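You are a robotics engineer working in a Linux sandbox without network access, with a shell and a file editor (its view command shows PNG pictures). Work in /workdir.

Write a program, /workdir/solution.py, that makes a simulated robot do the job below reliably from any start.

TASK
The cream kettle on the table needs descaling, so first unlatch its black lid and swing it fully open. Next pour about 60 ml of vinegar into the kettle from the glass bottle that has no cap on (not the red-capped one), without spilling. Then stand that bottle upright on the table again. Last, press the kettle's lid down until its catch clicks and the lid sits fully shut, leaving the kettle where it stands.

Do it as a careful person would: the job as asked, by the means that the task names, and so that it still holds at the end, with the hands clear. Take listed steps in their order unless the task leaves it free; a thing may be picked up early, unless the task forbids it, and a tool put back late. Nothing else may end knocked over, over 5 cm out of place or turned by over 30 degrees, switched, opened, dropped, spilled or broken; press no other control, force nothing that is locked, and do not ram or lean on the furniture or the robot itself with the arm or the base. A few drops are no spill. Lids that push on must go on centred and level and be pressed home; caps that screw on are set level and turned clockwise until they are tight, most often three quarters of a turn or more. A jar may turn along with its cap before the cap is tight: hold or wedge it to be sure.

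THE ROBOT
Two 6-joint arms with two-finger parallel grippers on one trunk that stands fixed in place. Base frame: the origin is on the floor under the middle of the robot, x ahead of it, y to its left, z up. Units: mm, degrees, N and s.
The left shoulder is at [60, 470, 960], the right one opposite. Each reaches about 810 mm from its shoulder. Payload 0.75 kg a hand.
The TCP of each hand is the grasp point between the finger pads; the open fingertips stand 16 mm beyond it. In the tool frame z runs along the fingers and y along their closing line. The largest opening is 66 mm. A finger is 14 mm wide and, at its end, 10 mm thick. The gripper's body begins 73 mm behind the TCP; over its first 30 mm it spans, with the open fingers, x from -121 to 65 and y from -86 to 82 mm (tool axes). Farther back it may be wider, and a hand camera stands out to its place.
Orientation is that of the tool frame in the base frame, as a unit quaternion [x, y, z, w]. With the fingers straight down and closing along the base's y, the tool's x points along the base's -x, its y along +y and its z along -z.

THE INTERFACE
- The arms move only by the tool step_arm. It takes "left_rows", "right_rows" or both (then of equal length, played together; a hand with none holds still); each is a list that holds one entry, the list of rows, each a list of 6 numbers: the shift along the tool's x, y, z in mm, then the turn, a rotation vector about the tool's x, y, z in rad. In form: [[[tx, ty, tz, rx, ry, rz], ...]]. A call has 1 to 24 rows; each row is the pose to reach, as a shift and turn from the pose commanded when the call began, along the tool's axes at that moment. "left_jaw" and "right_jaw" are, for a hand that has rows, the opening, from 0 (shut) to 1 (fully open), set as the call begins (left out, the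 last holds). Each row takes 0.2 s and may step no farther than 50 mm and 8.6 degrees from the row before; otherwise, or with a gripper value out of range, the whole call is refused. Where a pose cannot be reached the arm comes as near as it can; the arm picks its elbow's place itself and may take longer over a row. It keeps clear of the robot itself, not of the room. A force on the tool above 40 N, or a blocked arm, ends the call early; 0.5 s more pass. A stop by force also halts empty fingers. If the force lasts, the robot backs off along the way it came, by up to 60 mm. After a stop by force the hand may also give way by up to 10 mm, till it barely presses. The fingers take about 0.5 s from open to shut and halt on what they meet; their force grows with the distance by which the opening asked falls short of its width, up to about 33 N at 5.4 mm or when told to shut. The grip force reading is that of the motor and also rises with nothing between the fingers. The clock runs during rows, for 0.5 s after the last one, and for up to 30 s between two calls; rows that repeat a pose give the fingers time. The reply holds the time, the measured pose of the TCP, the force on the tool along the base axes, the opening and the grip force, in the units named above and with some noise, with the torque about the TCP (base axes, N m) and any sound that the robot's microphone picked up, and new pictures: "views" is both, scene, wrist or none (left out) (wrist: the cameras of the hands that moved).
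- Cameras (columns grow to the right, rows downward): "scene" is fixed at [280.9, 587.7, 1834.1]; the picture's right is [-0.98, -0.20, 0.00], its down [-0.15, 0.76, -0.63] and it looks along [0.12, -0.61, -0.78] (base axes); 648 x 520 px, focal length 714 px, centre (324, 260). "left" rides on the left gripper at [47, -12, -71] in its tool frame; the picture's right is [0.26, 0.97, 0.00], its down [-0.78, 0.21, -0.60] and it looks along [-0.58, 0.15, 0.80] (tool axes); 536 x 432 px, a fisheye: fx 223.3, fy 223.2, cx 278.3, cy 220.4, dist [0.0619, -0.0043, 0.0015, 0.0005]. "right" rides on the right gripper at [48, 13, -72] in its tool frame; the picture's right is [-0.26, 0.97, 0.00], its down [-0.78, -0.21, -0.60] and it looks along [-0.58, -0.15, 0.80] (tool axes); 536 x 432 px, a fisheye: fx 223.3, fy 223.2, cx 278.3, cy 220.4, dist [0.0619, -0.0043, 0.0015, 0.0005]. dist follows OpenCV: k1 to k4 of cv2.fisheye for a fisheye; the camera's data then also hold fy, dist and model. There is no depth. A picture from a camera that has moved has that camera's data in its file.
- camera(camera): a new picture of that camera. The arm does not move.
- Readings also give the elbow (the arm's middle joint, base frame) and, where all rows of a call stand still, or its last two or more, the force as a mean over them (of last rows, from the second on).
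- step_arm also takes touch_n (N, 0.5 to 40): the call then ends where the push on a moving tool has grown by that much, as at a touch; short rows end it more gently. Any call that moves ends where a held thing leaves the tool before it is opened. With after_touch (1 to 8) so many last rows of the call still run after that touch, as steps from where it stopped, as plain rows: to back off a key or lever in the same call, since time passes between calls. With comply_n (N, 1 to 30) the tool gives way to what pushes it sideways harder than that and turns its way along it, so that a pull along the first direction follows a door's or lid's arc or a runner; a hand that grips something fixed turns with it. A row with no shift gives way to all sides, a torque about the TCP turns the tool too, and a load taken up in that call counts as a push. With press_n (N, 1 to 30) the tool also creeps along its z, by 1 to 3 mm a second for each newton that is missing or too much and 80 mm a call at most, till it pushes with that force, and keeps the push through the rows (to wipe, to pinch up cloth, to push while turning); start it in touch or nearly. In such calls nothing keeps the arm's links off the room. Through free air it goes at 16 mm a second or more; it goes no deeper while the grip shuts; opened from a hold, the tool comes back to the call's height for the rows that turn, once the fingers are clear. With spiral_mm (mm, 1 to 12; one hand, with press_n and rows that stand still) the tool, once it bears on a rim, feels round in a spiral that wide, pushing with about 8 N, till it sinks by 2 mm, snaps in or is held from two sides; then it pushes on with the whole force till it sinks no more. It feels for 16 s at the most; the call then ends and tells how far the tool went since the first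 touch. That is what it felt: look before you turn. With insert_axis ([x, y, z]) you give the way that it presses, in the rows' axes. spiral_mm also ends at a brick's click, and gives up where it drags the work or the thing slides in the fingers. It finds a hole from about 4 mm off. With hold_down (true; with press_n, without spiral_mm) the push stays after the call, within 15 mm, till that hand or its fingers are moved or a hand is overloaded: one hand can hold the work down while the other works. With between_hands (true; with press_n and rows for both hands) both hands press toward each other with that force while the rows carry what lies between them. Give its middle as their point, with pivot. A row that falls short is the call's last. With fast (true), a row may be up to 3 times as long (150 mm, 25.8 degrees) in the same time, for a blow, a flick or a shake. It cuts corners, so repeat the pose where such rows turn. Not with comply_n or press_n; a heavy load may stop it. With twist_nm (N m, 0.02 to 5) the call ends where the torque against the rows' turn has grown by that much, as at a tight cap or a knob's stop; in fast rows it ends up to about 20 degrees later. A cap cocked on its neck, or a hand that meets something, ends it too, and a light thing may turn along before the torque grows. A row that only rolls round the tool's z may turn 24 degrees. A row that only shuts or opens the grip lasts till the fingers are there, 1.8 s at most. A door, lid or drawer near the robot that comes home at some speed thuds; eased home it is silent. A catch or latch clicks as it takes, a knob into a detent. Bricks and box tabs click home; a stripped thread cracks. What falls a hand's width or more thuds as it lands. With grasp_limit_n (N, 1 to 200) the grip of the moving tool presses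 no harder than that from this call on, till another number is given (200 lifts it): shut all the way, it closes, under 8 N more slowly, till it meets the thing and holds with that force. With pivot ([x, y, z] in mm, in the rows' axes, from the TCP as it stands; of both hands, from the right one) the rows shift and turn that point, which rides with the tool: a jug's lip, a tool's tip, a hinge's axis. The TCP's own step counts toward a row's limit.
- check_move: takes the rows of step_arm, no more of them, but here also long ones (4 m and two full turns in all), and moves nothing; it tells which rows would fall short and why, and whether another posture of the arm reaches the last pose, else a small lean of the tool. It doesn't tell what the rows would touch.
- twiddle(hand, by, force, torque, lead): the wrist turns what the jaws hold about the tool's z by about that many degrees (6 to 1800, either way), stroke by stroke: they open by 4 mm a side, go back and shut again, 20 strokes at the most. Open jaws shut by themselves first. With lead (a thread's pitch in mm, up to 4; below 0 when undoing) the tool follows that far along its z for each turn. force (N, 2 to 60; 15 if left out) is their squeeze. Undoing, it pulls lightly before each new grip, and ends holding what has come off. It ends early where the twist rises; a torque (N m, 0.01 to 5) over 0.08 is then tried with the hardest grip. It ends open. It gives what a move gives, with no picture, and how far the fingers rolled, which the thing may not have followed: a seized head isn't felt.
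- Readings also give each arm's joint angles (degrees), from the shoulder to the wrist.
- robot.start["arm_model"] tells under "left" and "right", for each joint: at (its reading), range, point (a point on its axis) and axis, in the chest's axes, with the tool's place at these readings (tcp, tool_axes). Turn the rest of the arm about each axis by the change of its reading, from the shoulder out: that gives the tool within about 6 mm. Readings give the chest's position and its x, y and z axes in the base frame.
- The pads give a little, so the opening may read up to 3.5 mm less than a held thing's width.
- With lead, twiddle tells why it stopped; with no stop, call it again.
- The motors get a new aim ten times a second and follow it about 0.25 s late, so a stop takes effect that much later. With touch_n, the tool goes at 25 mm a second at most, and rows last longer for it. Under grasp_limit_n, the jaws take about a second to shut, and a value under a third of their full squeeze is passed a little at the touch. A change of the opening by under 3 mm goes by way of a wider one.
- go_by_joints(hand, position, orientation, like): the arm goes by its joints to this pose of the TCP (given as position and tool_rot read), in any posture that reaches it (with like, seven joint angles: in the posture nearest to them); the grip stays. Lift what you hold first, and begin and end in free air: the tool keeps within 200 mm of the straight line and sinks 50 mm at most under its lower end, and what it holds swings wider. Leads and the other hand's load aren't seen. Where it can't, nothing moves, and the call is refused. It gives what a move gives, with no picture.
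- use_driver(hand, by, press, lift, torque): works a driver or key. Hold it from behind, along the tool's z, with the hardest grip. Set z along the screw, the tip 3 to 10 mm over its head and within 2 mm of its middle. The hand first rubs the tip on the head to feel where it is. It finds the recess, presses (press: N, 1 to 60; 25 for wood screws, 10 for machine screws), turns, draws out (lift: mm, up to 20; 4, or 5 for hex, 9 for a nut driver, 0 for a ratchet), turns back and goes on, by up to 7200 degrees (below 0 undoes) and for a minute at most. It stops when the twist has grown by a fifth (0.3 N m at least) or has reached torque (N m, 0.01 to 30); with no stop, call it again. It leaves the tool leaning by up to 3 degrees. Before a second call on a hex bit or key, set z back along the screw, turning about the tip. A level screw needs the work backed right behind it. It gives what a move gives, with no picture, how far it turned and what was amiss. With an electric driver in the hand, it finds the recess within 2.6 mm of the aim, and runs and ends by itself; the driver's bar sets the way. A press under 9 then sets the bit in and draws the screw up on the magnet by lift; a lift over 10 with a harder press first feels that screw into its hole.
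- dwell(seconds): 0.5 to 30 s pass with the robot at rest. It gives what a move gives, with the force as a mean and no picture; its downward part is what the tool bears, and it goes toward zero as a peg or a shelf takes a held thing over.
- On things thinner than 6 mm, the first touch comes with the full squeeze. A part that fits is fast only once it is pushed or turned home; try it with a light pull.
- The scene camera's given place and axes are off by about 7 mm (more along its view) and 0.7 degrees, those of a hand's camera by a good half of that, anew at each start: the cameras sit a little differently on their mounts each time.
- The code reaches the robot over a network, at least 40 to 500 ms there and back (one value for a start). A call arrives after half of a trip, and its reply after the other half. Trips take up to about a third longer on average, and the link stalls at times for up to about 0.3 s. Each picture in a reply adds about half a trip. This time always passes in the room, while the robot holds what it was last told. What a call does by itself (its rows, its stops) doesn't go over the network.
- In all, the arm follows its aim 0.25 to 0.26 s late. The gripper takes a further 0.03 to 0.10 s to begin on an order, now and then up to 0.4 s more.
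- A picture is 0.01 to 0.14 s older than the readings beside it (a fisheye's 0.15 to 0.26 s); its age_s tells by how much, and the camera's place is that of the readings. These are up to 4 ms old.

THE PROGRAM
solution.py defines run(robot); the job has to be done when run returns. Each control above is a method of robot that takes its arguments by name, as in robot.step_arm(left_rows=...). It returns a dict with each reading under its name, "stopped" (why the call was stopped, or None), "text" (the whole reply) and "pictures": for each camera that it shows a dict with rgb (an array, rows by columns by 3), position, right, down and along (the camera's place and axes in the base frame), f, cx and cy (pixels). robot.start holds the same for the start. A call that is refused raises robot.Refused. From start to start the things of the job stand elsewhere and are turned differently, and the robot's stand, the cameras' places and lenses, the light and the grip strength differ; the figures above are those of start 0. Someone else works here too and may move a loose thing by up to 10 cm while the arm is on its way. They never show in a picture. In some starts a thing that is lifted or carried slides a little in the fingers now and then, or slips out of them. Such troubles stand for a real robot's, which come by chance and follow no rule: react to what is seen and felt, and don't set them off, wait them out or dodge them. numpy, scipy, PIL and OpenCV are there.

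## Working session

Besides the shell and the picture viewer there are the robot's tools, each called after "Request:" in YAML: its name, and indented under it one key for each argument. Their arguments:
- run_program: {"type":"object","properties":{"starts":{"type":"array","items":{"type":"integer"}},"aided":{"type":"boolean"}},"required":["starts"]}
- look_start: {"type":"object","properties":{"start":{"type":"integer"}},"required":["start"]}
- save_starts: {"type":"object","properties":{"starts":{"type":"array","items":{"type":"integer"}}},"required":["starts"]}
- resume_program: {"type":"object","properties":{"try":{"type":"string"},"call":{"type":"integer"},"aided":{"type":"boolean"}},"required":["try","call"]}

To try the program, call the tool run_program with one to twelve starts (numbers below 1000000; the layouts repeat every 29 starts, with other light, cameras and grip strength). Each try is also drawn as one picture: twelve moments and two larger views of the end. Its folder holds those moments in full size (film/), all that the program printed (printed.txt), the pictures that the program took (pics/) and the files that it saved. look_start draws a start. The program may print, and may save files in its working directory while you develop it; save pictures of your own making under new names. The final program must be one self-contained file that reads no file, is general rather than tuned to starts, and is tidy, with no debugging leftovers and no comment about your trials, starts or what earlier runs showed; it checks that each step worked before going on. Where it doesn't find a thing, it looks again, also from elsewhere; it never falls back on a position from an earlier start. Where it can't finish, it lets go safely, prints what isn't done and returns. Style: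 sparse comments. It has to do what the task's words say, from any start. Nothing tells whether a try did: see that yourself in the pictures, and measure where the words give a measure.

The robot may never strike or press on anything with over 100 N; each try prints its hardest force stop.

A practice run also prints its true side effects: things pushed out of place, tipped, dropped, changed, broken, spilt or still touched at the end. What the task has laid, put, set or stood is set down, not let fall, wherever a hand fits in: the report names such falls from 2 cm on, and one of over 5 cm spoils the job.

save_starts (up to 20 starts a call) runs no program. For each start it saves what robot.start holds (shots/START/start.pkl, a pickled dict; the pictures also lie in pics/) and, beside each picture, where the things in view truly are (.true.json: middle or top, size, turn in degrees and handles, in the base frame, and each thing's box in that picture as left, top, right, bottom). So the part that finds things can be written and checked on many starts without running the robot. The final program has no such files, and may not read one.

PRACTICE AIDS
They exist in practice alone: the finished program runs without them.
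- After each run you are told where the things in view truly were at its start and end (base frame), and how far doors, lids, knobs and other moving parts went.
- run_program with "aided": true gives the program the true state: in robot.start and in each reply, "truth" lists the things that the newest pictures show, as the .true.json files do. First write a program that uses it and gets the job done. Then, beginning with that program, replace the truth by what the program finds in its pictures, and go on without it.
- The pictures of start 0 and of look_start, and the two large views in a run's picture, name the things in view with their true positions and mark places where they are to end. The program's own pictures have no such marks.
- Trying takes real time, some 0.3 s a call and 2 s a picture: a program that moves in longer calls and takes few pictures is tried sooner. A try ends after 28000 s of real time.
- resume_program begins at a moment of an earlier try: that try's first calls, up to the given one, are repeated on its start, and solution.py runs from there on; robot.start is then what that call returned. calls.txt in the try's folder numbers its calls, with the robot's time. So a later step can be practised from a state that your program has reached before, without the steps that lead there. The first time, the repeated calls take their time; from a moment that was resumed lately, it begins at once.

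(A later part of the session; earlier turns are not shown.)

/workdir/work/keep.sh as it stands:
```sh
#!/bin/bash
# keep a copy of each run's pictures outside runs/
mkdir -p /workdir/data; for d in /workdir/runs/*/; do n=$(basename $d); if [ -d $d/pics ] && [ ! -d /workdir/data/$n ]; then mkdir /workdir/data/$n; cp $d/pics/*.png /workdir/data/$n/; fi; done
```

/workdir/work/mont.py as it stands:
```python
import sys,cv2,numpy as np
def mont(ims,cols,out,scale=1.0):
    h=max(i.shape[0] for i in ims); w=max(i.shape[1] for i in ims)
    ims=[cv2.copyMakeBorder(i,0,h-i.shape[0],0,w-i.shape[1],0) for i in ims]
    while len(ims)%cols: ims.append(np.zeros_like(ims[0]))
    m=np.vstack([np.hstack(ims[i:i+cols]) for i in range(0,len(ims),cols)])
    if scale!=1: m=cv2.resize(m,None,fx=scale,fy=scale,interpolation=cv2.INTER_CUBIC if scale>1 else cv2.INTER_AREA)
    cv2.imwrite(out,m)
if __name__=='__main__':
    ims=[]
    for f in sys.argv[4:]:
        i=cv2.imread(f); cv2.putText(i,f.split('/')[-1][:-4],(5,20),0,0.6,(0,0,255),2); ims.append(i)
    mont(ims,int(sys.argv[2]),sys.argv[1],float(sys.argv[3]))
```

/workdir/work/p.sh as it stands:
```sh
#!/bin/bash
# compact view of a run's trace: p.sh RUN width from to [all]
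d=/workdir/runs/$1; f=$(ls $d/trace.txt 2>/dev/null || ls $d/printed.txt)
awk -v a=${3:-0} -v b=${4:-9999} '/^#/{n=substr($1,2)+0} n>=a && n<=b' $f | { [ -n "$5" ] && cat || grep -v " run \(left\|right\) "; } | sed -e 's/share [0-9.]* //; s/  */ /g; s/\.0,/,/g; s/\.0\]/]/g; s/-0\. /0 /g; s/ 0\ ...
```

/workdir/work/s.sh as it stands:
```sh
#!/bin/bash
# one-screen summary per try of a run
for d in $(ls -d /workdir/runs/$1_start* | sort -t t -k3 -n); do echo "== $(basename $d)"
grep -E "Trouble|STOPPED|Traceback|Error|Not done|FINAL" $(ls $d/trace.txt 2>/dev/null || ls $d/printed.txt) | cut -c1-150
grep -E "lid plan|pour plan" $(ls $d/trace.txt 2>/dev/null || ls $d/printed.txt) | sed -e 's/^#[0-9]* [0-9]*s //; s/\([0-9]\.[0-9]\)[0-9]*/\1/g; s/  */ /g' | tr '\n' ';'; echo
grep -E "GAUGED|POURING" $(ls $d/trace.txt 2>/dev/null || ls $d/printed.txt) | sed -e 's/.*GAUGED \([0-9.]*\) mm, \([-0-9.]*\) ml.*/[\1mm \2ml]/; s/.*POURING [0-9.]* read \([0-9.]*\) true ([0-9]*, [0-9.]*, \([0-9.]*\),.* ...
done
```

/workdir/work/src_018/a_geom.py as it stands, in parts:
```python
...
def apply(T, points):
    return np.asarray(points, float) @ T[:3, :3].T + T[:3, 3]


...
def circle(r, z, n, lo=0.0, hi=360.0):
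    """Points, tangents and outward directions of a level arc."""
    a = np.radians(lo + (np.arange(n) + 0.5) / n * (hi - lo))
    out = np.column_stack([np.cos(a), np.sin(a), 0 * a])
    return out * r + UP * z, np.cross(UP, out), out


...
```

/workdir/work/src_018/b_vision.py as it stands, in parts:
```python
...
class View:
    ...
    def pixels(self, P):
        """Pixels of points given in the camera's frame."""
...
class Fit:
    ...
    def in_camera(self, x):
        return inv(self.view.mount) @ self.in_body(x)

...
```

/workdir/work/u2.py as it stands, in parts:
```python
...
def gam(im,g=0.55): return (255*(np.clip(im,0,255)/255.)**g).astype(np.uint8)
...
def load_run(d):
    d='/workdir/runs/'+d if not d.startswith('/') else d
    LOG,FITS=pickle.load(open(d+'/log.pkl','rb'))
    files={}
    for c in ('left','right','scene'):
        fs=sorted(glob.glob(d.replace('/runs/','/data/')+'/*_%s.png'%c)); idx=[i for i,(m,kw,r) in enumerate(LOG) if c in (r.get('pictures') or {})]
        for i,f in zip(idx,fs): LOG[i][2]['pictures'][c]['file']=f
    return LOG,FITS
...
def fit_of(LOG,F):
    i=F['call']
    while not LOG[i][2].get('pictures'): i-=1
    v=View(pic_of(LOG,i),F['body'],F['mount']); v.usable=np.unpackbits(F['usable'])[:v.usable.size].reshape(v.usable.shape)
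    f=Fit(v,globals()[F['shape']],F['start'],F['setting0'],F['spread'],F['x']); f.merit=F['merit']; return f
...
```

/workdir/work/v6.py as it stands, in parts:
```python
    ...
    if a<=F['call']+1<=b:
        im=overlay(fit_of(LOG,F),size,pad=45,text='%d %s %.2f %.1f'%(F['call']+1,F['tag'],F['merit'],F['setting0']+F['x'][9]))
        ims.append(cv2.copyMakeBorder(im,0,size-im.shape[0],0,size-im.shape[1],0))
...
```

```bash
cd /workdir; work/keep.sh; work/s.sh 021; for s in 8 12 13 14; do echo == $s; work/p.sh 021_start$s 200 0 9999 | grep -E "swung|let go|HEARD|press" | cut -c1-120; done
```

```text
== 021_start8
#261 681s FINAL scene level 57.6 (0.64) from 79.9: 51 ml
lid plan 15.5 right (90, 20, 180);pour plan (270, -90, 350) [ 55. 6. 86. 77. 44. -83.] 5.1;lid plan 13.5 right (80, 15, 180);
[80.3mm 0.0ml] 83.57(82.5) [80.9mm -1.3ml] 86.03(85.5) [67.4mm 29.3ml] 88.06(87.5) [56.3mm 54.5ml] 
== 021_start12
#225 661s FINAL scene level 55.8 (0.73) from 80.8: 57 ml
lid plan 9.6 left (90, 25, 180);pour plan (270, -90, 350) [ 68. 17. 72. 52. 22. -54.] 5.0;lid plan 9.4 left (90, 25, 180);
[80.2mm 0.0ml] 83.58(83.5) [79.1mm 2.4ml] 86.87(87.5) [57.5mm 51.4ml] 87.55(87.5) [53.4mm 60.7ml] 
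== 021_start13
#206 620s FINAL scene level 58.2 (0.66) from 80.4: 50 ml
lid plan 9.7 left (90, 20, 180);pour plan (270, -90, 350) [ 65. 16. 73. 60. 26. -62.] 4.8;lid plan 9.4 left (90, 20, 180);
[80.2mm 0.0ml] 83.52(84.5) [73.6mm 15.0ml] 86.06(86.85) [55.9mm 55.2ml] 
== 021_start14
#149 393s Trouble: the left hand cannot see the vinegar
#157 432s Trouble: the left hand cannot see the vinegar
#165 473s Trouble: the left hand cannot see the vinegar for sure
#386 999s STOPPED stopped in row 2 (right hand): the arm was blocked (hand on something outside); the commanded pose is now the measured one [ 52.  35
#386 999s Trouble: stopped in row 2 (right hand): the arm was blocked (hand on something outside); the commanded pose is now the measured one
#409 1043s STOPPED None [-16. -19. 134. -28.  -1.  61.] ["right hand out of reach, approached as far as the arm can: row 14 (row 14: the arm can't tak
#410 1045s STOPPED None [-16. -19. 134. -42.  -0.  74.] ["right hand out of reach, approached as far as the arm can: row 6 (row 6: the arm can't take 
#410 1045s Trouble: the right arm fell short
#411 1051s Not done: pouring (3 ml measured), shutting the lid
#412 1051s FINAL scene level 59.7 (0.61) from 81.6: 50 ml
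lid plan 15.6 left (170, 80, 0);pour plan (100, -90, 240) [ 58. 22. 86. -86. -37. 76.] 9.3;
[82.7mm 0.0ml] 83.58(84.5) [76.2mm 14.7ml] 86.23(87.5) [59.6mm 52.4ml] 86.64(88.1) [81.7mm 2.2ml] 90.15(90.95) [81.9mm 1.7ml] 93.53(94.8) [82.3mm 0.9ml] 97.09(98.1) [81.9mm 1.7ml] 99.87(100.85) [81.7mm 2.4ml] 102.38(103.5) [81.4mm 3.0ml] 
== 8
#16 65s swung 12 seen 9.7 dragged [ 0.9 -0.5 -1. ] 23.4 10.7 [[428, 35, 918], -82, 0]
#18 69s swung 22 seen 22.1 dragged [ 2.3 -2.3 -1.7] 23.4 21.8 [[428, 35, 918], -82, 0]
#20 73s swung 35 seen 33.6 dragged [ 2.1 -1.6 -1.2] 23.4 32.3 [[428, 35, 918], -82, 0]
#22 76s swung 44 seen 42.0 dragged [ 1.8 -0.9 0 ] 23.3 41.0 [[428, 35, 918], -82, 0]
#24 80s swung 53 seen 51.8 dragged [1.6 0.3 1. ] 23.3 51.1 [[428, 35, 918], -82, 0]
#26 84s swung 63 seen 61.2 dragged [-0.2 -0.4 2.3] 23.3 62.0 [[428, 35, 918], -82, 0]
#28 88s swung 74 seen 72.5 dragged [-0.7 0.2 2.8] 23.3 74.5 [[428, 35, 918], -82, 0]
#30 92s swung 79 seen 78.9 dragged [0.9 0.2 1.7] 23.3 81.9 [[428, 35, 918], -82, 0]
#32 95s swung 82 seen 82.3 dragged [ 5.8 -1.5 0.4] 22.9 82.0 [[428, 32, 919], -82, 2]
#34 100s let go [1.2 0.9 0.4]
#235 632s swung 70 seen 71.2 dragged [-0.5 0.2 -0.1] 23.1 70.4 [[428, 35, 918], -82, 0]
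#237 635s swung 59 seen 59.9 dragged [-0.8 0.5 0.4] 23.1 59.0 [[428, 35, 918], -82, 0]
#239 638s swung 48 seen 48.4 dragged [-0.6 -0.1 -0.1] 23.1 47.8 [[428, 35, 918], -82, 0]
#241 642s swung 36 seen 36.8 dragged [-0.2 -1.6 -1. ] 23.1 36.2 [[428, 35, 918], -82, 0]
#243 645s swung 24 seen 24.4 dragged [-0.1 -3.1 -1.9] 23.1 23.9 [[428, 35, 918], -82, 0]
#245 648s swung 12 seen 9.6 dragged [-0.3 -2.2 -2.3] 23.1 11.3 [[428, 35, 918], -82, 0]
#246 651s HEARD ['heard: click']
#247 651s swung 0 seen -1.3 dragged [-0.8 -0.3 -1.5] 23.1 0.5 [[428, 35, 918], -82, 0]
#248 653s press 1 [ 409.8 81.3 1038. ] [ -2.2 -12.5 1.4] 0.5
#249 654s press 2 [ 409.8 81.3 1038.1] [2.2 3.5 6. ] 0.6
#250 655s press 3 [ 409.8 81. 1036.9] [ 5.4 24.3 9.5] -0.0
#252 658s let go [-2.6 -0.4 0.6]
== 12
#19 75s swung 12 seen 12.6 dragged [-0.2 -0.3 -0.9] 23.3 11.1 [[409, 89, 918], -95, 0]
#21 79s swung 25 seen 24.2 dragged [-0.6 0 0.2] 23.3 22.4 [[409, 89, 918], -95, 0]
#23 83s swung 37 seen 35.0 dragged [-1.1 0.5 0.7] 23.3 33.3 [[409, 89, 918], -95, 0]
#25 88s swung 48 seen 47.4 dragged [-0.9 0.6 0.9] 23.3 45.1 [[409, 89, 918], -95, 0]
#27 92s swung 60 seen 59.2 dragged [-0.7 0.4 0.7] 23.2 56.8 [[409, 89, 918], -95, 0]
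#29 97s swung 68 seen 67.2 dragged [-0.6 0.3 0.7] 23.2 64.9 [[409, 89, 918], -95, 0]
#31 101s swung 77 seen 76.4 dragged [-0.2 0.3 0.7] 23.2 73.5 [[409, 89, 918], -95, 0]
#33 105s swung 82 seen 84.4 dragged [0.4 0.3 1.1] 23.2 82.0 [[409, 89, 918], -95, 0]
#35 111s let go [-0.1 -0.1 0 ]
#196 599s swung 70 seen 70.6 dragged [-1.7 0 0.2] 23.2 69.2 [[409, 89, 918], -95, 0]
#198 603s swung 59 seen 60.1 dragged [-2. 0.2 -0.1] 23.2 58.0 [[409, 89, 918], -95, 0]
#200 606s swung 48 seen 49.5 dragged [-1.8 1. 0.1] 23.2 46.7 [[409, 89, 918], -95, 0]
#202 610s swung 37 seen 35.9 dragged [-2.4 0.5 -0.2] 23.3 34.5 [[409, 89, 918], -95, 0]
#204 613s swung 24 seen 23.6 dragged [-2.3 0.7 -0.6] 23.4 22.6 [[409, 89, 918], -95, 0]
#206 617s swung 11 seen 12.0 dragged [-1.9 0.6 -2.2] 23.4 10.7 [[409, 89, 918], -95, 0]
#208 621s swung 6 seen 5.5 dragged [-1.9 0.6 -2.7] 23.4 4.2 [[409, 89, 918], -95, 0]
#209 624s HEARD ['heard: click']
#210 624s swung 0 seen 0.5 dragged [-2.6 0.7 -1.9] 23.4 -0.0 [[409, 89, 918], -95, 0]
#211 627s press 1 [ 398.9 116.5 1049.5] [ 3.6 -13. 2.7] -0.0
#212 628s press 2 [ 398.9 116.4 1049.3] [ 3. -13. 3.5] -0.0
#213 629s press 3 [ 398.8 116.4 1049.2] [ 1.7 -12. 4.8] -0.0
#215 633s let go [ 0.3 -0.1 0.1]
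== 13
#23 82s swung 12 seen 13.1 dragged [-0.2 -0.1 -0.8] 23.4 12.0 [[414, 76, 918], -94, 0]
#25 87s swung 25 seen 24.9 dragged [-1.4 0.1 0.2] 23.4 23.5 [[414, 76, 918], -94, 0]
#27 92s swung 37 seen 37.1 dragged [-1.6 0 0.8] 23.1 35.1 [[414, 77, 918], -94, 0]
#29 96s swung 49 seen 49.3 dragged [-1.2 0.3 1.1] 23.1 46.9 [[414, 77, 918], -94, 0]
#31 101s swung 62 seen 60.6 dragged [-1.1 0.1 1. ] 23.1 58.1 [[414, 77, 918], -94, 0]
#33 105s swung 73 seen 72.7 dragged [-0.6 -0.4 0.5] 23.1 69.8 [[414, 77, 918], -94, 0]
#35 110s swung 79 seen 79.1 dragged [-0.5 -0.2 0.7] 23.1 76.2 [[414, 77, 918], -94, 0]
#37 115s swung 82 seen 84.6 dragged [ 0.1 -0.2 1. ] 23.1 82.0 [[414, 77, 918], -94, 0]
#39 121s let go [0 0.8 -0.1]
#177 554s swung 70 seen 71.6 dragged [-0.9 0.3 -0.2] 23.5 69.8 [[414, 76, 918], -94, 0]
#179 558s swung 60 seen 60.2 dragged [-1.2 0.4 -0.1] 23.5 58.1 [[414, 76, 918], -94, 0]
#181 562s swung 48 seen 49.1 dragged [-2.1 0.1 0.1] 23.5 46.4 [[414, 76, 918], -94, 0]
#183 566s swung 37 seen 36.0 dragged [-2.6 -0.5 0 ] 23.2 34.4 [[414, 76, 918], -94, 0]
#185 570s swung 24 seen 24.0 dragged [-2.5 -0.4 -0.9] 23.2 22.9 [[414, 76, 918], -94, 0]
#187 574s swung 12 seen 12.2 dragged [-2.3 -0.8 -2.4] 23.3 10.7 [[414, 76, 918], -94, 0]
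#189 578s swung 6 seen 5.5 dragged [-2.2 -0.2 -2.4] 23.3 4.4 [[414, 76, 918], -94, 0]
#190 582s HEARD ['heard: click']
#191 582s swung 0 seen 0.3 dragged [-2.5 -1.1 -2.2] 23.3 -0.0 [[414, 76, 918], -94, 0]
#192 585s press 1 [ 409.7 112.2 1049. ] [ 3. -13.6 0.1] -0.0
#193 586s press 2 [ 409.7 112.2 1049. ] [ 4.9 -13.9 2.7] -0.0
#194 587s press 3 [ 409.6 112.2 1048.9] [ 3.7 -13.2 3.7] -0.0
#196 591s let go [ 0.3 -1.5 0.2]
== 14
#23 75s swung 12 seen 10.3 dragged [ 0.1 1.1 -0.2] 23.2 11.3 [[430, 146, 918], 84, 0]
#25 78s swung 23 seen 21.6 dragged [ 0 1.1 -0.1] 23.2 22.7 [[430, 146, 918], 84, 0]
#27 82s swung 34 seen 33.0 dragged [ 0.2 -0.3 0 ] 23.2 34.4 [[430, 146, 918], 84, 0]
#29 86s swung 44 seen 44.6 dragged [ 0.5 -0.1 0.5] 23.1 44.3 [[430, 146, 918], 84, 0]
#31 90s swung 55 seen 55.2 dragged [1.2 0.5 0.4] 23.1 55.3 [[430, 146, 918], 84, 0]
#33 94s swung 65 seen 65.4 dragged [2.3 0.5 0.5] 23.1 66.3 [[430, 146, 918], 84, 0]
#35 97s swung 76 seen 75.8 dragged [3.2 0.4 0.4] 23.1 76.3 [[430, 146, 918], 84, 0]
#37 101s swung 82 seen 82.0 dragged [6.7 1.2 0.5] 23.1 82.0 [[430, 148, 919], 85, 1]
#39 107s let go [ 0.5 -1.3 1.9]
```

```bash
cd /workdir; work/p.sh 021_start14 220 60 9999 | grep -v "FIT load\|tilting\|FIT track" | cut -c1-200
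```

```text
#64 188s slid [ 1.5 0 -0.1 0 -0.5 0 ] in all [ 0 0 0 0 0 0.] 57.5
#64 188s STEP gauge
#66 196s slid [-0.7 0 0.1 0 -0.3 0 ] in all [ 0 0 0 0 0 0.] 57.5
#69 204s level steps 0.085 0.007 0.73
#69 204s FIT gauge Bottle merit 0.64 support 50 x [ 8. -3.2 -6.9 -4.6 -0.6 0 0 0 0 0 ] setting 82.7 lid 82.0 [431, 146, 918] 85.0 0 [387, -148, 1078] 4
#69 204s GAUGED 82.7 mm, 0.0 ml after tilt None
#69 204s STEP pour
#69 204s pour plan (100, -90, 240) [ 58. 22. 86. -86. -37. 76.] 9.375192695430123
#72 215s FIT sight Kettle merit 0.55 support 79 x [-2. -1.5 -0.7 0.2 0 2.3 -6.4 -1.1 0.5 0 ] setting 82.0 lid 82.0 [431, 146, 918] 85.0 0 [387, -148, 1081] 4
#74 221s slid [-0.6 0 -0.3 0 0.1 0 ] in all [ 0 0 0 0 0 0.] 57.5
#75 221s FIT aim Kettle merit 0.54 support 77 x [-0.2 0.3 0.2 0 0.1 0 0 0 0 0 ] setting 82.0 lid 82.0 [431, 146, 918] 85.0 0 [268, 100, 1100] 4
#75 221s FIT aim Bottle merit 0.68 support 55 x [-3.7 -2.6 0.9 -3.1 -2.6 0 0 0 0 0 ] setting -1.0 lid 82.0 [431, 146, 918] 85.0 0 [268, 100, 1100] 4
#75 221s AIM tilt 3.9 true (4, 188, 3.75, [268, 100, 1100])
#75 221s aim moves [-3. -5.9 1.1] 4.1
#79 229s slid [ 0.2 0 -0.7 0 0.4 0 ] in all [ 0 0 0 0 0 0.] 57.5
#80 229s FIT aim Kettle merit 0.54 support 78 x [ 0 0.1 0 0 0 0 0 0 0 0 ] setting 82.0 lid 82.0 [431, 146, 918] 85.0 0 [309, 100, 1082] 54
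#80 229s FIT aim Bottle merit 0.58 support 45 x [ 4.7 0.1 -3.2 0.8 0.5 0 0 0 0 0 ] setting -1.0 lid 82.0 [431, 146, 918] 85.0 0 [309, 100, 1082] 54
#80 229s AIM tilt 53.5 true (54, 171, 54.5, [309, 100, 1082])
#80 229s aim moves [-0.9 4.3 -4.3] 0.9
#83 236s slid [ 2.7 0 -0.4 0 -0.4 0 ] in all [ 0 0 0 0 0 0.] 57.5
#84 236s FIT aim Kettle merit 0.54 support 77 x [-0.2 0.3 0.2 0.1 0 0 0 0 0 0 ] setting 82.0 lid 82.0 [431, 146, 918] 85.0 0 [320, 106, 1067] 78
#84 236s FIT aim Bottle merit 0.60 support 48 x [-0.4 -1.8 -2.2 0.4 -0.7 0 0 0 0 0 ] setting -1.0 lid 82.0 [431, 146, 918] 85.0 0 [320, 106, 1067] 78
#84 236s AIM tilt 77.0 true (78, 117, 78.45, [320, 106, 1067])
#84 236s aim moves [-1.5 -2.2 -2.1] 0.8
#90 247s POURING 83.7 read 83.58 true (84, 97, 84.5, [318, 105, 1066])
#93 258s STEP gauge
#95 262s slid [ 2.7 0 0.5 0 -1. 0 ] in all [ 0 0 0 0 0 0.] 57.5
#98 271s level steps 0.074 0.007 0.73
#98 271s FIT gauge Bottle merit 0.65 support 52 x [ 9.4 -3.8 -4.2 -4.6 -1. 0 0 0 0 0 ] setting 76.2 lid 81.8 [431, 146, 918] 85.0 0 [391, -150, 1079] 4
#98 271s GAUGED 76.2 mm, 14.7 ml after tilt 83.5772486063913
#98 271s STEP pour
#101 279s FIT sight Kettle merit 0.55 support 79 x [-0.3 -1.2 -0.5 0.3 -0.1 2.2 -1.2 -0.2 0.2 0 ] setting 82.0 lid 81.8 [431, 146, 918] 85.0 0 [390, -151, 1080] 4
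#106 290s slid [-0.5 0 -0.6 0 0.5 0 ] in all [ 0 0 0 0 0 0.] 57.5
#107 290s FIT aim Kettle merit 0.55 support 80 x [-0.1 -0.2 -0.2 0 0 0 0 0 0 0 ] setting 82.0 lid 81.8 [431, 146, 918] 85.0 0 [306, 104, 1075] 55
#107 290s FIT aim Bottle merit 0.59 support 47 x [-1.9 -0.9 1.7 0.4 -0.2 0 0 0 0 0 ] setting -1.0 lid 81.8 [431, 146, 918] 85.0 0 [306, 104, 1075] 55
#107 290s AIM tilt 54.3 true (55, 170, 55.5, [306, 104, 1075])
#107 290s aim moves [ 1.7 -2.4 0.9] 0.5
#110 296s slid [ 2.4 0 -0.4 0 -0.3 0 ] in all [ 0 0 0 0 0 0.] 57.5
#111 296s FIT aim Kettle merit 0.55 support 80 x [-0.1 -0.1 -0.1 0 0 0 0 0 0 0 ] setting 82.0 lid 81.8 [431, 146, 918] 85.0 0 [318, 105, 1066] 78
#111 296s FIT aim Bottle merit 0.60 support 48 x [-1.2 -1.5 -0.8 0.3 -0.3 0 0 0 0 0 ] setting -1.0 lid 81.8 [431, 146, 918] 85.0 0 [318, 105, 1066] 78
#111 296s AIM tilt 76.9 true (78, 116, 78.5, [318, 105, 1066])
#111 296s aim moves [-0.3 -2.2 -1.1] 0.4
#115 306s POURING 86.26 read 86.23 true (87, 89, 87.5, [319, 104, 1062])
#118 318s STEP gauge
#120 321s slid [-0.6 0 0.1 0 -0.2 0 ] in all [ 0 0 0 0 0 0.] 57.5
#123 330s level steps 0.078 0.007 0.8
#123 330s FIT gauge Bottle merit 0.65 support 52 x [ 8.8 -4.3 -4.7 -4.6 -1.1 0 0 0 0 0 ] setting 59.6 lid 81.8 [431, 146, 918] 85.0 0 [390, -150, 1078] 4
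#123 330s GAUGED 59.6 mm, 52.4 ml after tilt 86.23351231944756
#123 330s STEP pour
#126 339s FIT sight Kettle merit 0.55 support 80 x [-0.4 -0.9 -0.3 0.2 -0.1 2.2 -1.3 -0.1 0.2 0 ] setting 82.0 lid 81.8 [431, 146, 918] 85.0 0 [390, -151, 1079] 4
#131 349s slid [-0.6 0 -0.6 0 0.6 0 ] in all [ 0 0 0 0 0 0.] 57.5
#132 349s FIT aim Kettle merit 0.55 support 79 x [ 0.2 -0.2 -0.3 0.1 -0.1 0 0 0 0 0 ] setting 82.0 lid 81.8 [431, 146, 918] 85.0 0 [306, 103, 1076] 56
#132 349s FIT aim Bottle merit 0.61 support 47 x [-2. -0.7 1.9 0.2 -0.6 0 0 0 0 0 ] setting -1.0 lid 81.8 [431, 146, 918] 85.0 0 [306, 103, 1076] 56
#132 349s AIM tilt 54.5 true (56, 169, 56.5, [306, 103, 1076])
#132 349s aim moves [ 1.6 -2.6 1.4] 0.6
#135 357s slid [ 2.8 0 -0.3 0 -0.4 0 ] in all [ 0 0 0 0 0 0.] 57.5
#136 357s FIT aim Kettle merit 0.55 support 79 x [ 0.2 0 -0.4 0 0 0 0 0 0 0 ] setting 82.0 lid 81.8 [431, 146, 918] 85.0 0 [319, 104, 1066] 78
#136 357s FIT aim Bottle merit 0.62 support 50 x [-1.6 -1.4 -0.1 0.4 -0.4 0 0 0 0 0 ] setting -1.0 lid 81.8 [431, 146, 918] 85.0 0 [319, 104, 1066] 78
#136 357s AIM tilt 76.9 true (78, 116, 78.5, [319, 104, 1066])
#136 357s aim moves [ 0.4 -2.6 -0.8] 0.5
#141 368s POURING 86.73 read 86.64 true (88, 88, 88.1, [319, 104, 1061])
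#144 380s STEP gauge
#146 383s slid [ 2. 0 1. 0 0.7 0 ] in all [ 0 0 0 0 0 0.] 57.0
#149 393s level steps 0.056 0.047 0.27
#149 393s FIT gauge Bottle merit 0.63 support 50 x [ 7.9 -4.8 -3.5 -4.7 -1.6 0 0 0 0 0 ] setting -1.0 lid 81.8 [431, 146, 918] 85.0 0 [390, -149, 1078] 4
#149 393s Trouble: the left hand cannot see the vinegar
#149 393s STEP recover
#152 402s STEP locate
#153 402s FIT locate Kettle merit 0.63 support 117 x [ 0.5 -0.8 -1.5 0 -0.4 0.8 0.2 0.2 0 0 ] setting 82.0 lid 81.8 [431, 146, 918] 85.0 0 [390, -149, 1080] 4
#153 402s STEP gauge
#154 402s slid [ 2.1 0 1.2 0 0.6 0 ] in all [ 0 0 0 0 0 0.] 57.0
#157 432s level steps 0.051 0.045 0.07
#157 432s FIT gauge Bottle merit 0.65 support 52 x [ 7.2 -4.4 -10.1 -3.7 -1.5 0 0 0 0 0 ] setting -1.0 lid 81.8 [431, 146, 918] 85.0 0 [389, -150, 1083] 4
#157 432s Trouble: the left hand cannot see the vinegar
#157 432s STEP recover
#160 444s STEP locate
#161 444s FIT locate Kettle merit 0.63 support 117 x [ 0.5 -0.8 -1.6 0 -0.4 0.8 0.2 0.2 0 0 ] setting 82.0 lid 81.8 [431, 146, 918] 85.0 0 [389, -150, 1084] 4
#161 444s STEP gauge
#162 444s slid [ 2.1 0 1.1 0 0.7 0 ] in all [ 0 0 0 0 0 0.] 57.0
#165 473s level steps 0.062 0.039 0.0
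#165 473s FIT gauge Bottle merit 0.63 support 50 x [ 7.2 -4.2 -4.4 -4.6 -1.4 0 0 0 0 0 ] setting 81.6 lid 81.8 [431, 146, 918] 85.0 0 [388, -150, 1085] 4
#165 473s Trouble: the left hand cannot see the vinegar for sure
#165 473s STEP recover
#168 482s STEP locate
#169 482s FIT locate Kettle merit 0.63 support 117 x [ 0.5 -0.8 -1.5 0 -0.4 0.8 0.2 0.3 0 0 ] setting 82.0 lid 81.8 [431, 146, 918] 85.0 0 [388, -150, 1085] 4
#169 482s STEP gauge
#170 482s slid [ 1.9 0 1.1 0 0.8 0 ] in all [ 0 0 0 0 0 0.] 57.0
#173 505s level steps 0.056 0.03 0.0
#173 505s FIT gauge Bottle merit 0.63 support 49 x [ 5.5 -4.3 -6.2 -3.5 -1.8 0 0 0 0 0 ] setting 81.7 lid 81.8 [431, 146, 918] 85.0 0 [388, -150, 1086] 4
#173 505s GAUGED 81.7 mm, 2.2 ml after tilt 86.64489356006604
#173 505s STEP pour
#176 515s FIT sight Kettle merit 0.54 support 78 x [-2. -1.4 -0.7 0.2 0.1 2.4 -6.2 -1.1 0.5 0 ] setting 82.0 lid 81.8 [431, 146, 918] 85.0 0 [388, -150, 1086] 4
#181 524s slid [ 0 0 2.1 0 0.6 0 ] in all [ 0 0 0 0 0 0.] 57.0
#182 524s FIT aim Kettle merit 0.54 support 79 x [-0.1 0.3 -0.1 0 0 -0.1 0 0 0 0 ] setting 82.0 lid 81.8 [431, 146, 918] 85.0 0 [305, 105, 1076] 56
#182 524s FIT aim Bottle merit 0.55 support 43 x [-3.7 -1.1 0.8 -1.1 -0.1 0 0 0 0 0 ] setting -1.0 lid 81.8 [431, 146, 918] 85.0 0 [305, 105, 1076] 56
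#182 524s AIM tilt 55.6 true (56, 169, 56.5, [305, 105, 1076])
#182 524s aim moves [-0.2 -3.5 1.8] 1.1
#185 530s slid [ 0.9 0 2.1 0 -0.2 0 ] in all [ 0 0 0 0 0 0.] 57.0
#186 530s FIT aim Kettle merit 0.54 support 78 x [-0.1 0.4 0 0 0 -0.1 0 0 0 0 ] setting 82.0 lid 81.8 [431, 146, 918] 85.0 0 [317, 106, 1066] 78
#186 530s FIT aim Bottle merit 0.60 support 48 x [-3. -2.1 0.1 -0.2 -0.4 0 0 0 0 0 ] setting -1.0 lid 81.8 [431, 146, 918] 85.0 0 [317, 106, 1066] 78
#186 530s AIM tilt 77.7 true (78, 117, 78.45, [317, 106, 1066])
#186 530s aim moves [ 0.5 -3.8 -0.2] 0.4
#193 543s POURING 90.06 read 90.15 true (91, 85, 90.95, [319, 106, 1062])
#196 555s STEP gauge
#198 559s slid [-0.2 0 2. 0 0.5 0 ] in all [ 0 0 0 0 0 0.] 57.0
#201 568s level steps 0.049 0.03 0.0
#201 568s FIT gauge Bottle merit 0.61 support 49 x [ 6.4 -5.3 -5.8 -3.8 -2.2 0 0 0 0 0 ] setting 81.9 lid 81.8 [431, 146, 918] 85.0 0 [390, -148, 1077] 4
#201 568s GAUGED 81.9 mm, 1.7 ml after tilt 90.15401644854958
#201 568s STEP pour
#204 578s FIT sight Kettle merit 0.55 support 80 x [-2. -1.4 -0.7 0.3 0.1 2.3 -6.4 -1.3 0.5 0 ] setting 82.0 lid 81.8 [431, 146, 918] 85.0 0 [390, -149, 1078] 4
#209 587s slid [ 1. 0 4.7 0 3.2 0 ] in all [ 0 0 0 0 0 0.] 55.5
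#210 587s FIT aim Kettle merit 0.54 support 78 x [-0.1 0.3 0 0 0.1 0 0 0 0 0 ] setting 82.0 lid 81.8 [431, 146, 918] 85.0 0 [304, 109, 1076] 56
#210 587s FIT aim Bottle merit 0.63 support 49 x [-0.9 0.5 1.2 -1.8 1. 0 0 0 0 0 ] setting -1.0 lid 81.8 [431, 146, 918] 85.0 0 [304, 109, 1076] 56
#210 587s AIM tilt 56.2 true (56, 169, 56.5, [304, 109, 1076])
#210 587s aim moves [-0.5 1.2 2.4] 2.0
#213 592s slid [ 3.7 0 -0.3 0 -0.9 0 ] in all [ 1. 0 4.7 0 3.2 0 ] 55.5
#214 592s FIT aim Kettle merit 0.54 support 78 x [ 0.1 0.2 0 0 0.1 0 0 0 0 0 ] setting 82.0 lid 81.8 [431, 146, 918] 85.0 0 [317, 105, 1066] 78
#214 592s FIT aim Bottle merit 0.55 support 44 x [-0.8 -0.5 1.1 -0.4 -0.1 0 0 0 0 0 ] setting -1.0 lid 81.8 [431, 146, 918] 85.0 0 [317, 105, 1066] 78
#214 592s AIM tilt 77.4 true (78, 117, 78.45, [317, 105, 1066])
#214 592s aim moves [ 1. -0.8 0.6] 0.4
#221 607s POURING 93.59 read 93.53 true (95, 97, 94.8, [318, 105, 1063])
#224 619s STEP gauge
#226 627s slid [-0.1 0 0.3 0 -0.4 0 ] in all [ 1. 0 4.7 0 3.2 0 ] 55.5
#229 637s level steps 0.053 0.024 0.0
#229 637s FIT gauge Bottle merit 0.65 support 51 x [ 7.9 -4. -6.7 -4.5 -1. 0 0 0 0 0 ] setting 82.3 lid 81.8 [431, 146, 918] 85.0 0 [391, -150, 1079] 5
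#229 637s GAUGED 82.3 mm, 0.9 ml after tilt 93.53343342780761
#229 637s STEP pour
#232 647s FIT sight Kettle merit 0.54 support 77 x [-2. -1.1 -0.6 0.2 0 2.4 -6.3 -1.2 0.5 0 ] setting 82.0 lid 81.8 [431, 146, 918] 85.0 0 [391, -151, 1080] 5
#237 657s slid [-0.2 0 0.1 0 -0.1 0 ] in all [ 1. 0 4.7 0 3.2 0 ] 55.5
#238 657s FIT aim Kettle merit 0.54 support 78 x [0 0 0.1 0 0.2 0 0 0 0 0 ] setting 82.0 lid 81.8 [431, 146, 918] 85.0 0 [306, 104, 1076] 56
#238 657s FIT aim Bottle merit 0.56 support 44 x [-0.9 -0.1 2.3 -0.8 0.5 0 0 0 0 0 ] setting -1.0 lid 81.8 [431, 146, 918] 85.0 0 [306, 104, 1076] 56
#238 657s AIM tilt 55.4 true (56, 170, 56.15, [306, 104, 1076])
#238 657s aim moves [1.3 0 2. ] 0.9
#241 664s slid [ 3.1 0 -0.2 0 -0.8 0 ] in all [ 1. 0 4.7 0 3.2 0 ] 55.5
#242 664s FIT aim Kettle merit 0.53 support 77 x [ 0.2 -0.1 -0.2 0 0.1 0 0 0 0 0 ] setting 82.0 lid 81.8 [431, 146, 918] 85.0 0 [317, 104, 1067] 78
#242 664s FIT aim Bottle merit 0.54 support 43 x [ 0.6 -0.1 0.7 0.1 0.6 0 0 0 0 0 ] setting -1.0 lid 81.8 [431, 146, 918] 85.0 0 [317, 104, 1067] 78
#242 664s AIM tilt 76.6 true (78, 117, 78.45, [317, 104, 1067])
#242 664s aim moves [ 0.8 1.1 -0.5] 0.6
#248 680s POURING 97.02 read 97.09 true (98, 107, 98.1, [317, 105, 1059])
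#251 693s STEP gauge
#253 696s slid [-0.4 0 0.3 0 -0.4 0 ] in all [ 1. 0 4.7 0 3.2 0 ] 55.5
#256 706s level steps 0.053 0.026 0.0
#256 706s FIT gauge Bottle merit 0.63 support 50 x [ 7.5 -3.8 -7.3 -4.4 -0.9 0 0 0 0 0 ] setting 81.9 lid 81.8 [431, 146, 918] 85.0 0 [391, -150, 1079] 5
#256 706s GAUGED 81.9 mm, 1.7 ml after tilt 97.09193345485187
#256 706s STEP pour
#259 715s FIT sight Kettle merit 0.53 support 77 x [-1.8 -1.5 -0.6 0.2 0 2.4 -5.8 -0.8 0.5 0 ] setting 82.0 lid 81.8 [431, 146, 918] 85.0 0 [391, -151, 1080] 5
#264 726s slid [-0.1 0 0.1 0 -0.1 0 ] in all [ 1. 0 4.7 0 3.2 0 ] 55.5
#265 726s FIT aim Kettle merit 0.54 support 78 x [-0.6 0.2 0 0 0.1 -0.1 0 0 0 0 ] setting 82.0 lid 81.8 [431, 146, 918] 85.0 0 [306, 105, 1075] 56
#265 726s FIT aim Bottle merit 0.55 support 43 x [-1.7 -0.2 2.2 -0.1 0 0 0 0 0 0 ] setting -1.0 lid 81.8 [431, 146, 918] 85.0 0 [306, 105, 1075] 56
#265 726s AIM tilt 54.9 true (56, 169, 56.5, [306, 105, 1075])
#265 726s aim moves [ 1.5 -1.5 1.9] 0.1
#268 732s slid [ 3.5 0 -0.2 0 -0.9 0 ] in all [ 1. 0 4.7 0 3.2 0 ] 55.5
#269 732s FIT aim Kettle merit 0.54 support 78 x [-0.8 0.4 -0.4 0 0.1 0 0 0 0 0 ] setting 82.0 lid 81.8 [431, 146, 918] 85.0 0 [317, 105, 1066] 78
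#269 732s FIT aim Bottle merit 0.53 support 42 x [ 0.9 -0.8 0.2 0.2 0.6 0 0 0 0 0 ] setting -1.0 lid 81.8 [431, 146, 918] 85.0 0 [317, 105, 1066] 78
#269 732s AIM tilt 76.5 true (78, 118, 78.1, [317, 105, 1066])
#269 732s aim moves [ 0.6 1.1 -1.5] 0.6
#278 752s POURING 100.53 read 99.87 true (101, 115, 100.85, [320, 104, 1061])
#281 765s STEP gauge
#283 769s slid [ 9.6 0 1.8 0 0.1 0 ] in all [ 1. 0 4.7 0 3.2 0 ] 55.5
#284 769s slid [ 0.1 0 -0.1 0 0 0 ] in all [10.6 0 6.5 0 3.3 0 ] 55.5
#287 782s level steps 0.07 0.041 0.0
#287 782s FIT gauge Bottle merit 0.60 support 47 x [ 9.8 -3. -9.1 -4. -1.6 0 0 0 0 0 ] setting 81.7 lid 81.8 [431, 146, 918] 85.0 0 [390, -149, 1070] 6
#287 782s GAUGED 81.7 mm, 2.4 ml after tilt 99.8671979818148
#287 782s STEP pour
#290 793s FIT sight Kettle merit 0.55 support 79 x [-2.1 -1.2 -0.7 0.3 0 2.5 -6.5 -1.3 0.5 0 ] setting 82.0 lid 81.8 [431, 146, 918] 85.0 0 [389, -149, 1072] 6
#295 802s slid [ 5.6 0 0.5 0 0.8 0 ] in all [10.6 0 6.5 0 3.3 0 ] 55.5
#296 802s FIT aim Kettle merit 0.54 support 77 x [ 0.2 0 0.2 0 0.1 -0.2 0 0 0 0 ] setting 82.0 lid 81.8 [431, 146, 918] 85.0 0 [300, 103, 1074] 56
#296 802s FIT aim Bottle merit 0.59 support 47 x [-1.2 -0.5 -0.2 -1.4 0.8 0 0 0 0 0 ] setting -1.0 lid 81.8 [431, 146, 918] 85.0 0 [300, 103, 1074] 56
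#296 802s AIM tilt 55.6 true (56, 170, 56.15, [300, 103, 1074])
#296 802s aim moves [-0.9 0.1 0.7] 1.6
#299 809s slid [ 2.2 0 -0.5 0 -0.6 0 ] in all [16.3 0 6.8 0 4.1 0 ] 55.5
#300 809s FIT aim Kettle merit 0.53 support 77 x [ 0.5 -0.1 0.2 0 0.1 -0.2 0 0 0 0 ] setting 82.0 lid 81.8 [431, 146, 918] 85.0 0 [318, 105, 1068] 78
#300 809s FIT aim Bottle merit 0.55 support 44 x [ 1.2 0.8 0.4 0 -1. 0 0 0 0 0 ] setting -1.0 lid 81.8 [431, 146, 918] 85.0 0 [318, 105, 1068] 78
#300 809s AIM tilt 77.2 true (78, 118, 78.1, [318, 105, 1068])
#300 809s aim moves [0.2 0.4 0.8] 1.0
#310 830s POURING 103.27 read 102.38 true (104, 122, 103.5, [323, 103, 1062])
#313 844s STEP gauge
#315 851s slid [-2.2 0 -0.5 0 -0.5 0 ] in all [16.3 0 6.8 0 4.1 0 ] 55.5
#318 861s level steps 0.069 0.034 0.0
#318 861s FIT gauge Bottle merit 0.64 support 51 x [ 8.8 -4.9 -10.5 -4.4 -1.5 0 0 0 0 0 ] setting 81.4 lid 81.9 [431, 146, 918] 85.0 0 [388, -148, 1082] 7
#318 861s GAUGED 81.4 mm, 3.0 ml after tilt 102.37746838435442
#318 861s STEP stand_bottle
#321 871s slid [-1.9 0 -0.5 0 -0.5 0 ] in all [16.3 0 6.8 0 4.1 0 ] 55.5
#323 876s slid [ 1.9 0 2. 0 -0.6 0 ] in all [16.3 0 6.8 0 4.1 0 ] 55.5
#335 890s set down -7 [1.8 1.2 1.6] [-8.3 -8.2 15.4] {'name': 'vinegar bottle', 'centre': [388, -212, 911], 'size': [58, 58, 183], 'yaw': 161, 'tilt': 0, 'foot_top_z': [820, 1003]}
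#342 908s STEP locate
#343 908s FIT locate Kettle merit 0.62 support 117 x [ 0.5 -0.7 -1.2 0 -0.5 0.8 0.2 0.2 0 0 ] setting 82.0 lid 81.9 [431, 146, 918] 85.0 0 [388, -212, 911] 0
#343 908s FIT locate Bottle merit 0.60 support 67 x [-0.3 -0.7 -4.5 0 0 -0.1 0.8 -1.9 0 0.6] setting 82.0 lid 81.9 [431, 146, 918] 85.0 0 [388, -212, 911] 0
#343 908s STEP take_bottle
#345 927s FIT sight Bottle merit 0.54 support 61 x [-3.1 0.3 -3.1 -1.5 -0.8 0.7 -3.2 -2.8 0 0 ] setting 81.4 lid 81.9 [431, 146, 918] 85.0 0 [388, -212, 911] 0
#363 954s slid [-0.5 0 1.5 0 0.4 0 ] in all [0 0 0 0 0 0.] 56.8
#363 954s STEP pour
#365 958s FIT sight Kettle merit 0.53 support 78 x [-2. -1.4 -0.4 0.1 0 2.3 -6.5 -0.5 0.5 0 ] setting 82.0 lid 81.9 [431, 146, 918] 85.0 0 [387, -207, 984] 1
#367 964s slid [-2.3 0 1.1 0 2. 0 ] in all [0 0 0 0 0 0.] 56.8
#368 964s FIT aim Kettle merit 0.54 support 78 x [-0.4 0.1 -0.5 0.1 0.1 0 0 0 0 0 ] setting 82.0 lid 81.9 [431, 146, 918] 85.0 0 [266, 103, 1101] 4
#368 964s FIT aim Bottle merit 0.60 support 48 x [-3. -3.2 0.6 -2. -3.5 0 0 0 0 0 ] setting -1.0 lid 81.9 [431, 146, 918] 85.0 0 [266, 103, 1101] 4
#368 964s AIM tilt 4.3 true (4, 188, 3.75, [266, 103, 1101])
#368 964s aim moves [-2.6 -6.3 0.7] 4.0
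#372 972s slid [-2.3 0 0.4 0 2.3 0 ] in all [0 0 0 0 0 0.] 56.8
#373 972s FIT aim Kettle merit 0.54 support 78 x [-0.2 0.3 -0.2 0 0.1 0 0 0 0 0 ] setting 82.0 lid 81.9 [431, 146, 918] 85.0 0 [311, 103, 1082] 55
#373 972s FIT aim Bottle merit 0.56 support 44 x [ 1.6 -1.4 -3.5 2. 0.1 0 0 0 0 0 ] setting -1.0 lid 81.9 [431, 146, 918] 85.0 0 [311, 103, 1082] 55
#373 972s AIM tilt 53.1 true (55, 172, 55.1, [311, 103, 1082])
#373 972s aim moves [ 0 -0.9 -5.2] 2.0
#376 978s slid [ 2.9 0 0.2 0 -0.7 0 ] in all [-2.3 0 0.4 0 2.3 0 ] 56.8
#377 978s FIT aim Kettle merit 0.54 support 77 x [-0.3 0.4 -0.2 0.1 0.1 0 0 0 0 0 ] setting 82.0 lid 81.9 [431, 146, 918] 85.0 0 [320, 103, 1068] 78
#377 978s FIT aim Bottle merit 0.59 support 47 x [ 1.4 0.8 -1.2 0.3 -0.3 0 0 0 0 0 ] setting -1.0 lid 81.9 [431, 146, 918] 85.0 0 [320, 103, 1068] 78
#377 978s AIM tilt 76.6 true (78, 117, 78.45, [320, 103, 1068])
#377 978s aim moves [-1.1 1. -0.5] 0.5
#386 999s STOPPED stopped in row 2 (right hand): the arm was blocked (hand on something outside); the commanded pose is now the measured one [ 52. 35. 80. -67. -59. 155.] []
#386 999s Trouble: stopped in row 2 (right hand): the arm was blocked (hand on something outside); the commanded pose is now the measured one
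#386 999s STEP recover
#389 1009s STEP stand_bottle
#390 1009s slid [ 0.3 0 3.8 0 1.2 0 ] in all [-2.3 0 0.4 0 2.3 0 ] 55.7
#392 1014s slid [-4.1 0 1.2 0 -0.8 0 ] in all [-1.9 0 4.3 0 3.4 0 ] 55.7
#402 1026s set down -4 [1.5 2.3 3.3] [-7.7 -4.8 14.7] {'name': 'vinegar bottle', 'centre': [388, -210, 912], 'size': [58, 58, 183], 'yaw': 171, 'tilt': 2, 'foot_top_z': [820, 1004]}
#409 1043s STOPPED None [-16. -19. 134. -28. -1. 61.] ["right hand out of reach, approached as far as the arm can: row 14 (row 14: the arm can't take that pose from this posture; short by 16.0 mm and 
#410 1045s STOPPED None [-16. -19. 134. -42. 0 74.] ["right hand out of reach, approached as far as the arm can: row 6 (row 6: the arm can't take that pose from this posture; short by 17.0 mm and 5.0 
#410 1045s Trouble: the right arm fell short
#410 1045s STEP recover
#411 1051s STEP leave
#411 1051s Not done: pouring (3 ml measured), shutting the lid
#412 1051s FIT final Bottle merit 0.61 support 69 x [-0.2 -1.3 -5.3 0.1 0 -0.1 0.1 -0.2 0 0.7] setting 59.7 lid 81.8 [431, 146, 918] 85.0 0 [387, -204, 911] 0
#412 1051s FINAL scene level 59.7 (0.61) from 81.6: 50 ml
```

```bash
cd /workdir/work; cat v6.py; sed -n 30,80p u2.py; cat > v8.py <<'EOF'
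from u2 import *
# raw crops of gauge pictures: v8.py RUN [size]
ims=[]
for name in sys.argv[1].split(','):
    L,F=load_run(name)
    for f in F:
        if f['tag']=='gauge':
            fit=fit_of(L,f); v=fit.view; T=fit.in_camera(fit.x)
            uv=v.pixels(apply(T,np.vstack([circle(36,-5,12)[0],circle(36,125,12)[0]])))
            lo=np.maximum(uv.min(0),0).astype(int); hi=uv.max(0).astype(int)
            im=gam(v.rgb[lo[1]:hi[1],lo[0]:hi[0],::-1],0.8); sc=380/max(im.shape[:2]); im=cv2.resize(im,None,fx=sc,fy=sc,interpolation=cv2.INTER_CUBIC)
            im=cv2.copyMakeBorder(im,0,max(0,380-im.shape[0]),0,max(0,380-im.shape[1]),0)[:380,:380].copy()
            cv2.putText(im,'%s %d %.1f'%(name[-7:],f['call'],f['setting0']),(4,16),0,0.55,(0,0,255),2,cv2.LINE_AA); ims.append(im)
ims=ims[int(sys.argv[2]) if len(sys.argv)>2 else 0:][:15]; ims+=[ims[0]*0]*(-len(ims)%5)
cv2.imwrite('v4.jpg',np.vstack([np.hstack(ims[i:i+5]) for i in range(0,len(ims),5)]))
EOF
```

```text
from u2 import *
run=sys.argv[1]; a,b=int(sys.argv[2]),int(sys.argv[3]); size=int(sys.argv[4]) if len(sys.argv)>4 else 500
LOG,FITS=load_run(run); ims=[]
for F in FITS:
    if a<=F['call']+1<=b:
        im=overlay(fit_of(LOG,F),size,pad=45,text='%d %s %.2f %.1f'%(F['call']+1,F['tag'],F['merit'],F['setting0']+F['x'][9]))
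        ims.append(cv2.copyMakeBorder(im,0,size-im.shape[0],0,size-im.shape[1],0))
n=1600//size; ims+=[ims[0]*0]*(-len(ims)%n)
cv2.imwrite('v4.jpg',np.vstack([np.hstack(ims[i:i+n]) for i in range(0,len(ims),n)]),[1,92])
def trace(*a,quiet=False): quiet or print('   ',*a)
def show(*a): pass
from PIL import Image
def load_run(d):
    d='/workdir/runs/'+d if not d.startswith('/') else d
    LOG,FITS=pickle.load(open(d+'/log.pkl','rb'))
    files={}
    for c in ('left','right','scene'):
        fs=sorted(glob.glob(d.replace('/runs/','/data/')+'/*_%s.png'%c)); idx=[i for i,(m,kw,r) in enumerate(LOG) if c in (r.get('pictures') or {})]
        for i,f in zip(idx,fs): LOG[i][2]['pictures'][c]['file']=f
    return LOG,FITS
def pic_of(LOG,i,c=None):
    ps=LOG[i][2]['pictures']; p=ps[c] if c else list(ps.values())[0]
    return dict(p,rgb=np.array(Image.open(p['file']).convert('RGB')))
def fit_of(LOG,F):
    i=F['call']
    while not LOG[i][2].get('pictures'): i-=1
    v=View(pic_of(LOG,i),F['body'],F['mount']); v.usable=np.unpackbits(F['usable'])[:v.usable.size].reshape(v.usable.shape)
    f=Fit(v,globals()[F['shape']],F['start'],F['setting0'],F['spread'],F['x']); f.merit=F['merit']; return f
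def truth_at(LOG,i,name):
    for _,_,r in LOG[i::-1]:
        for t in r.get('truth') or []:
            if t['name']==name: return t
```

```bash
cd /workdir/work; python3 v8.py 021_start14
```

```text
(no output)
```

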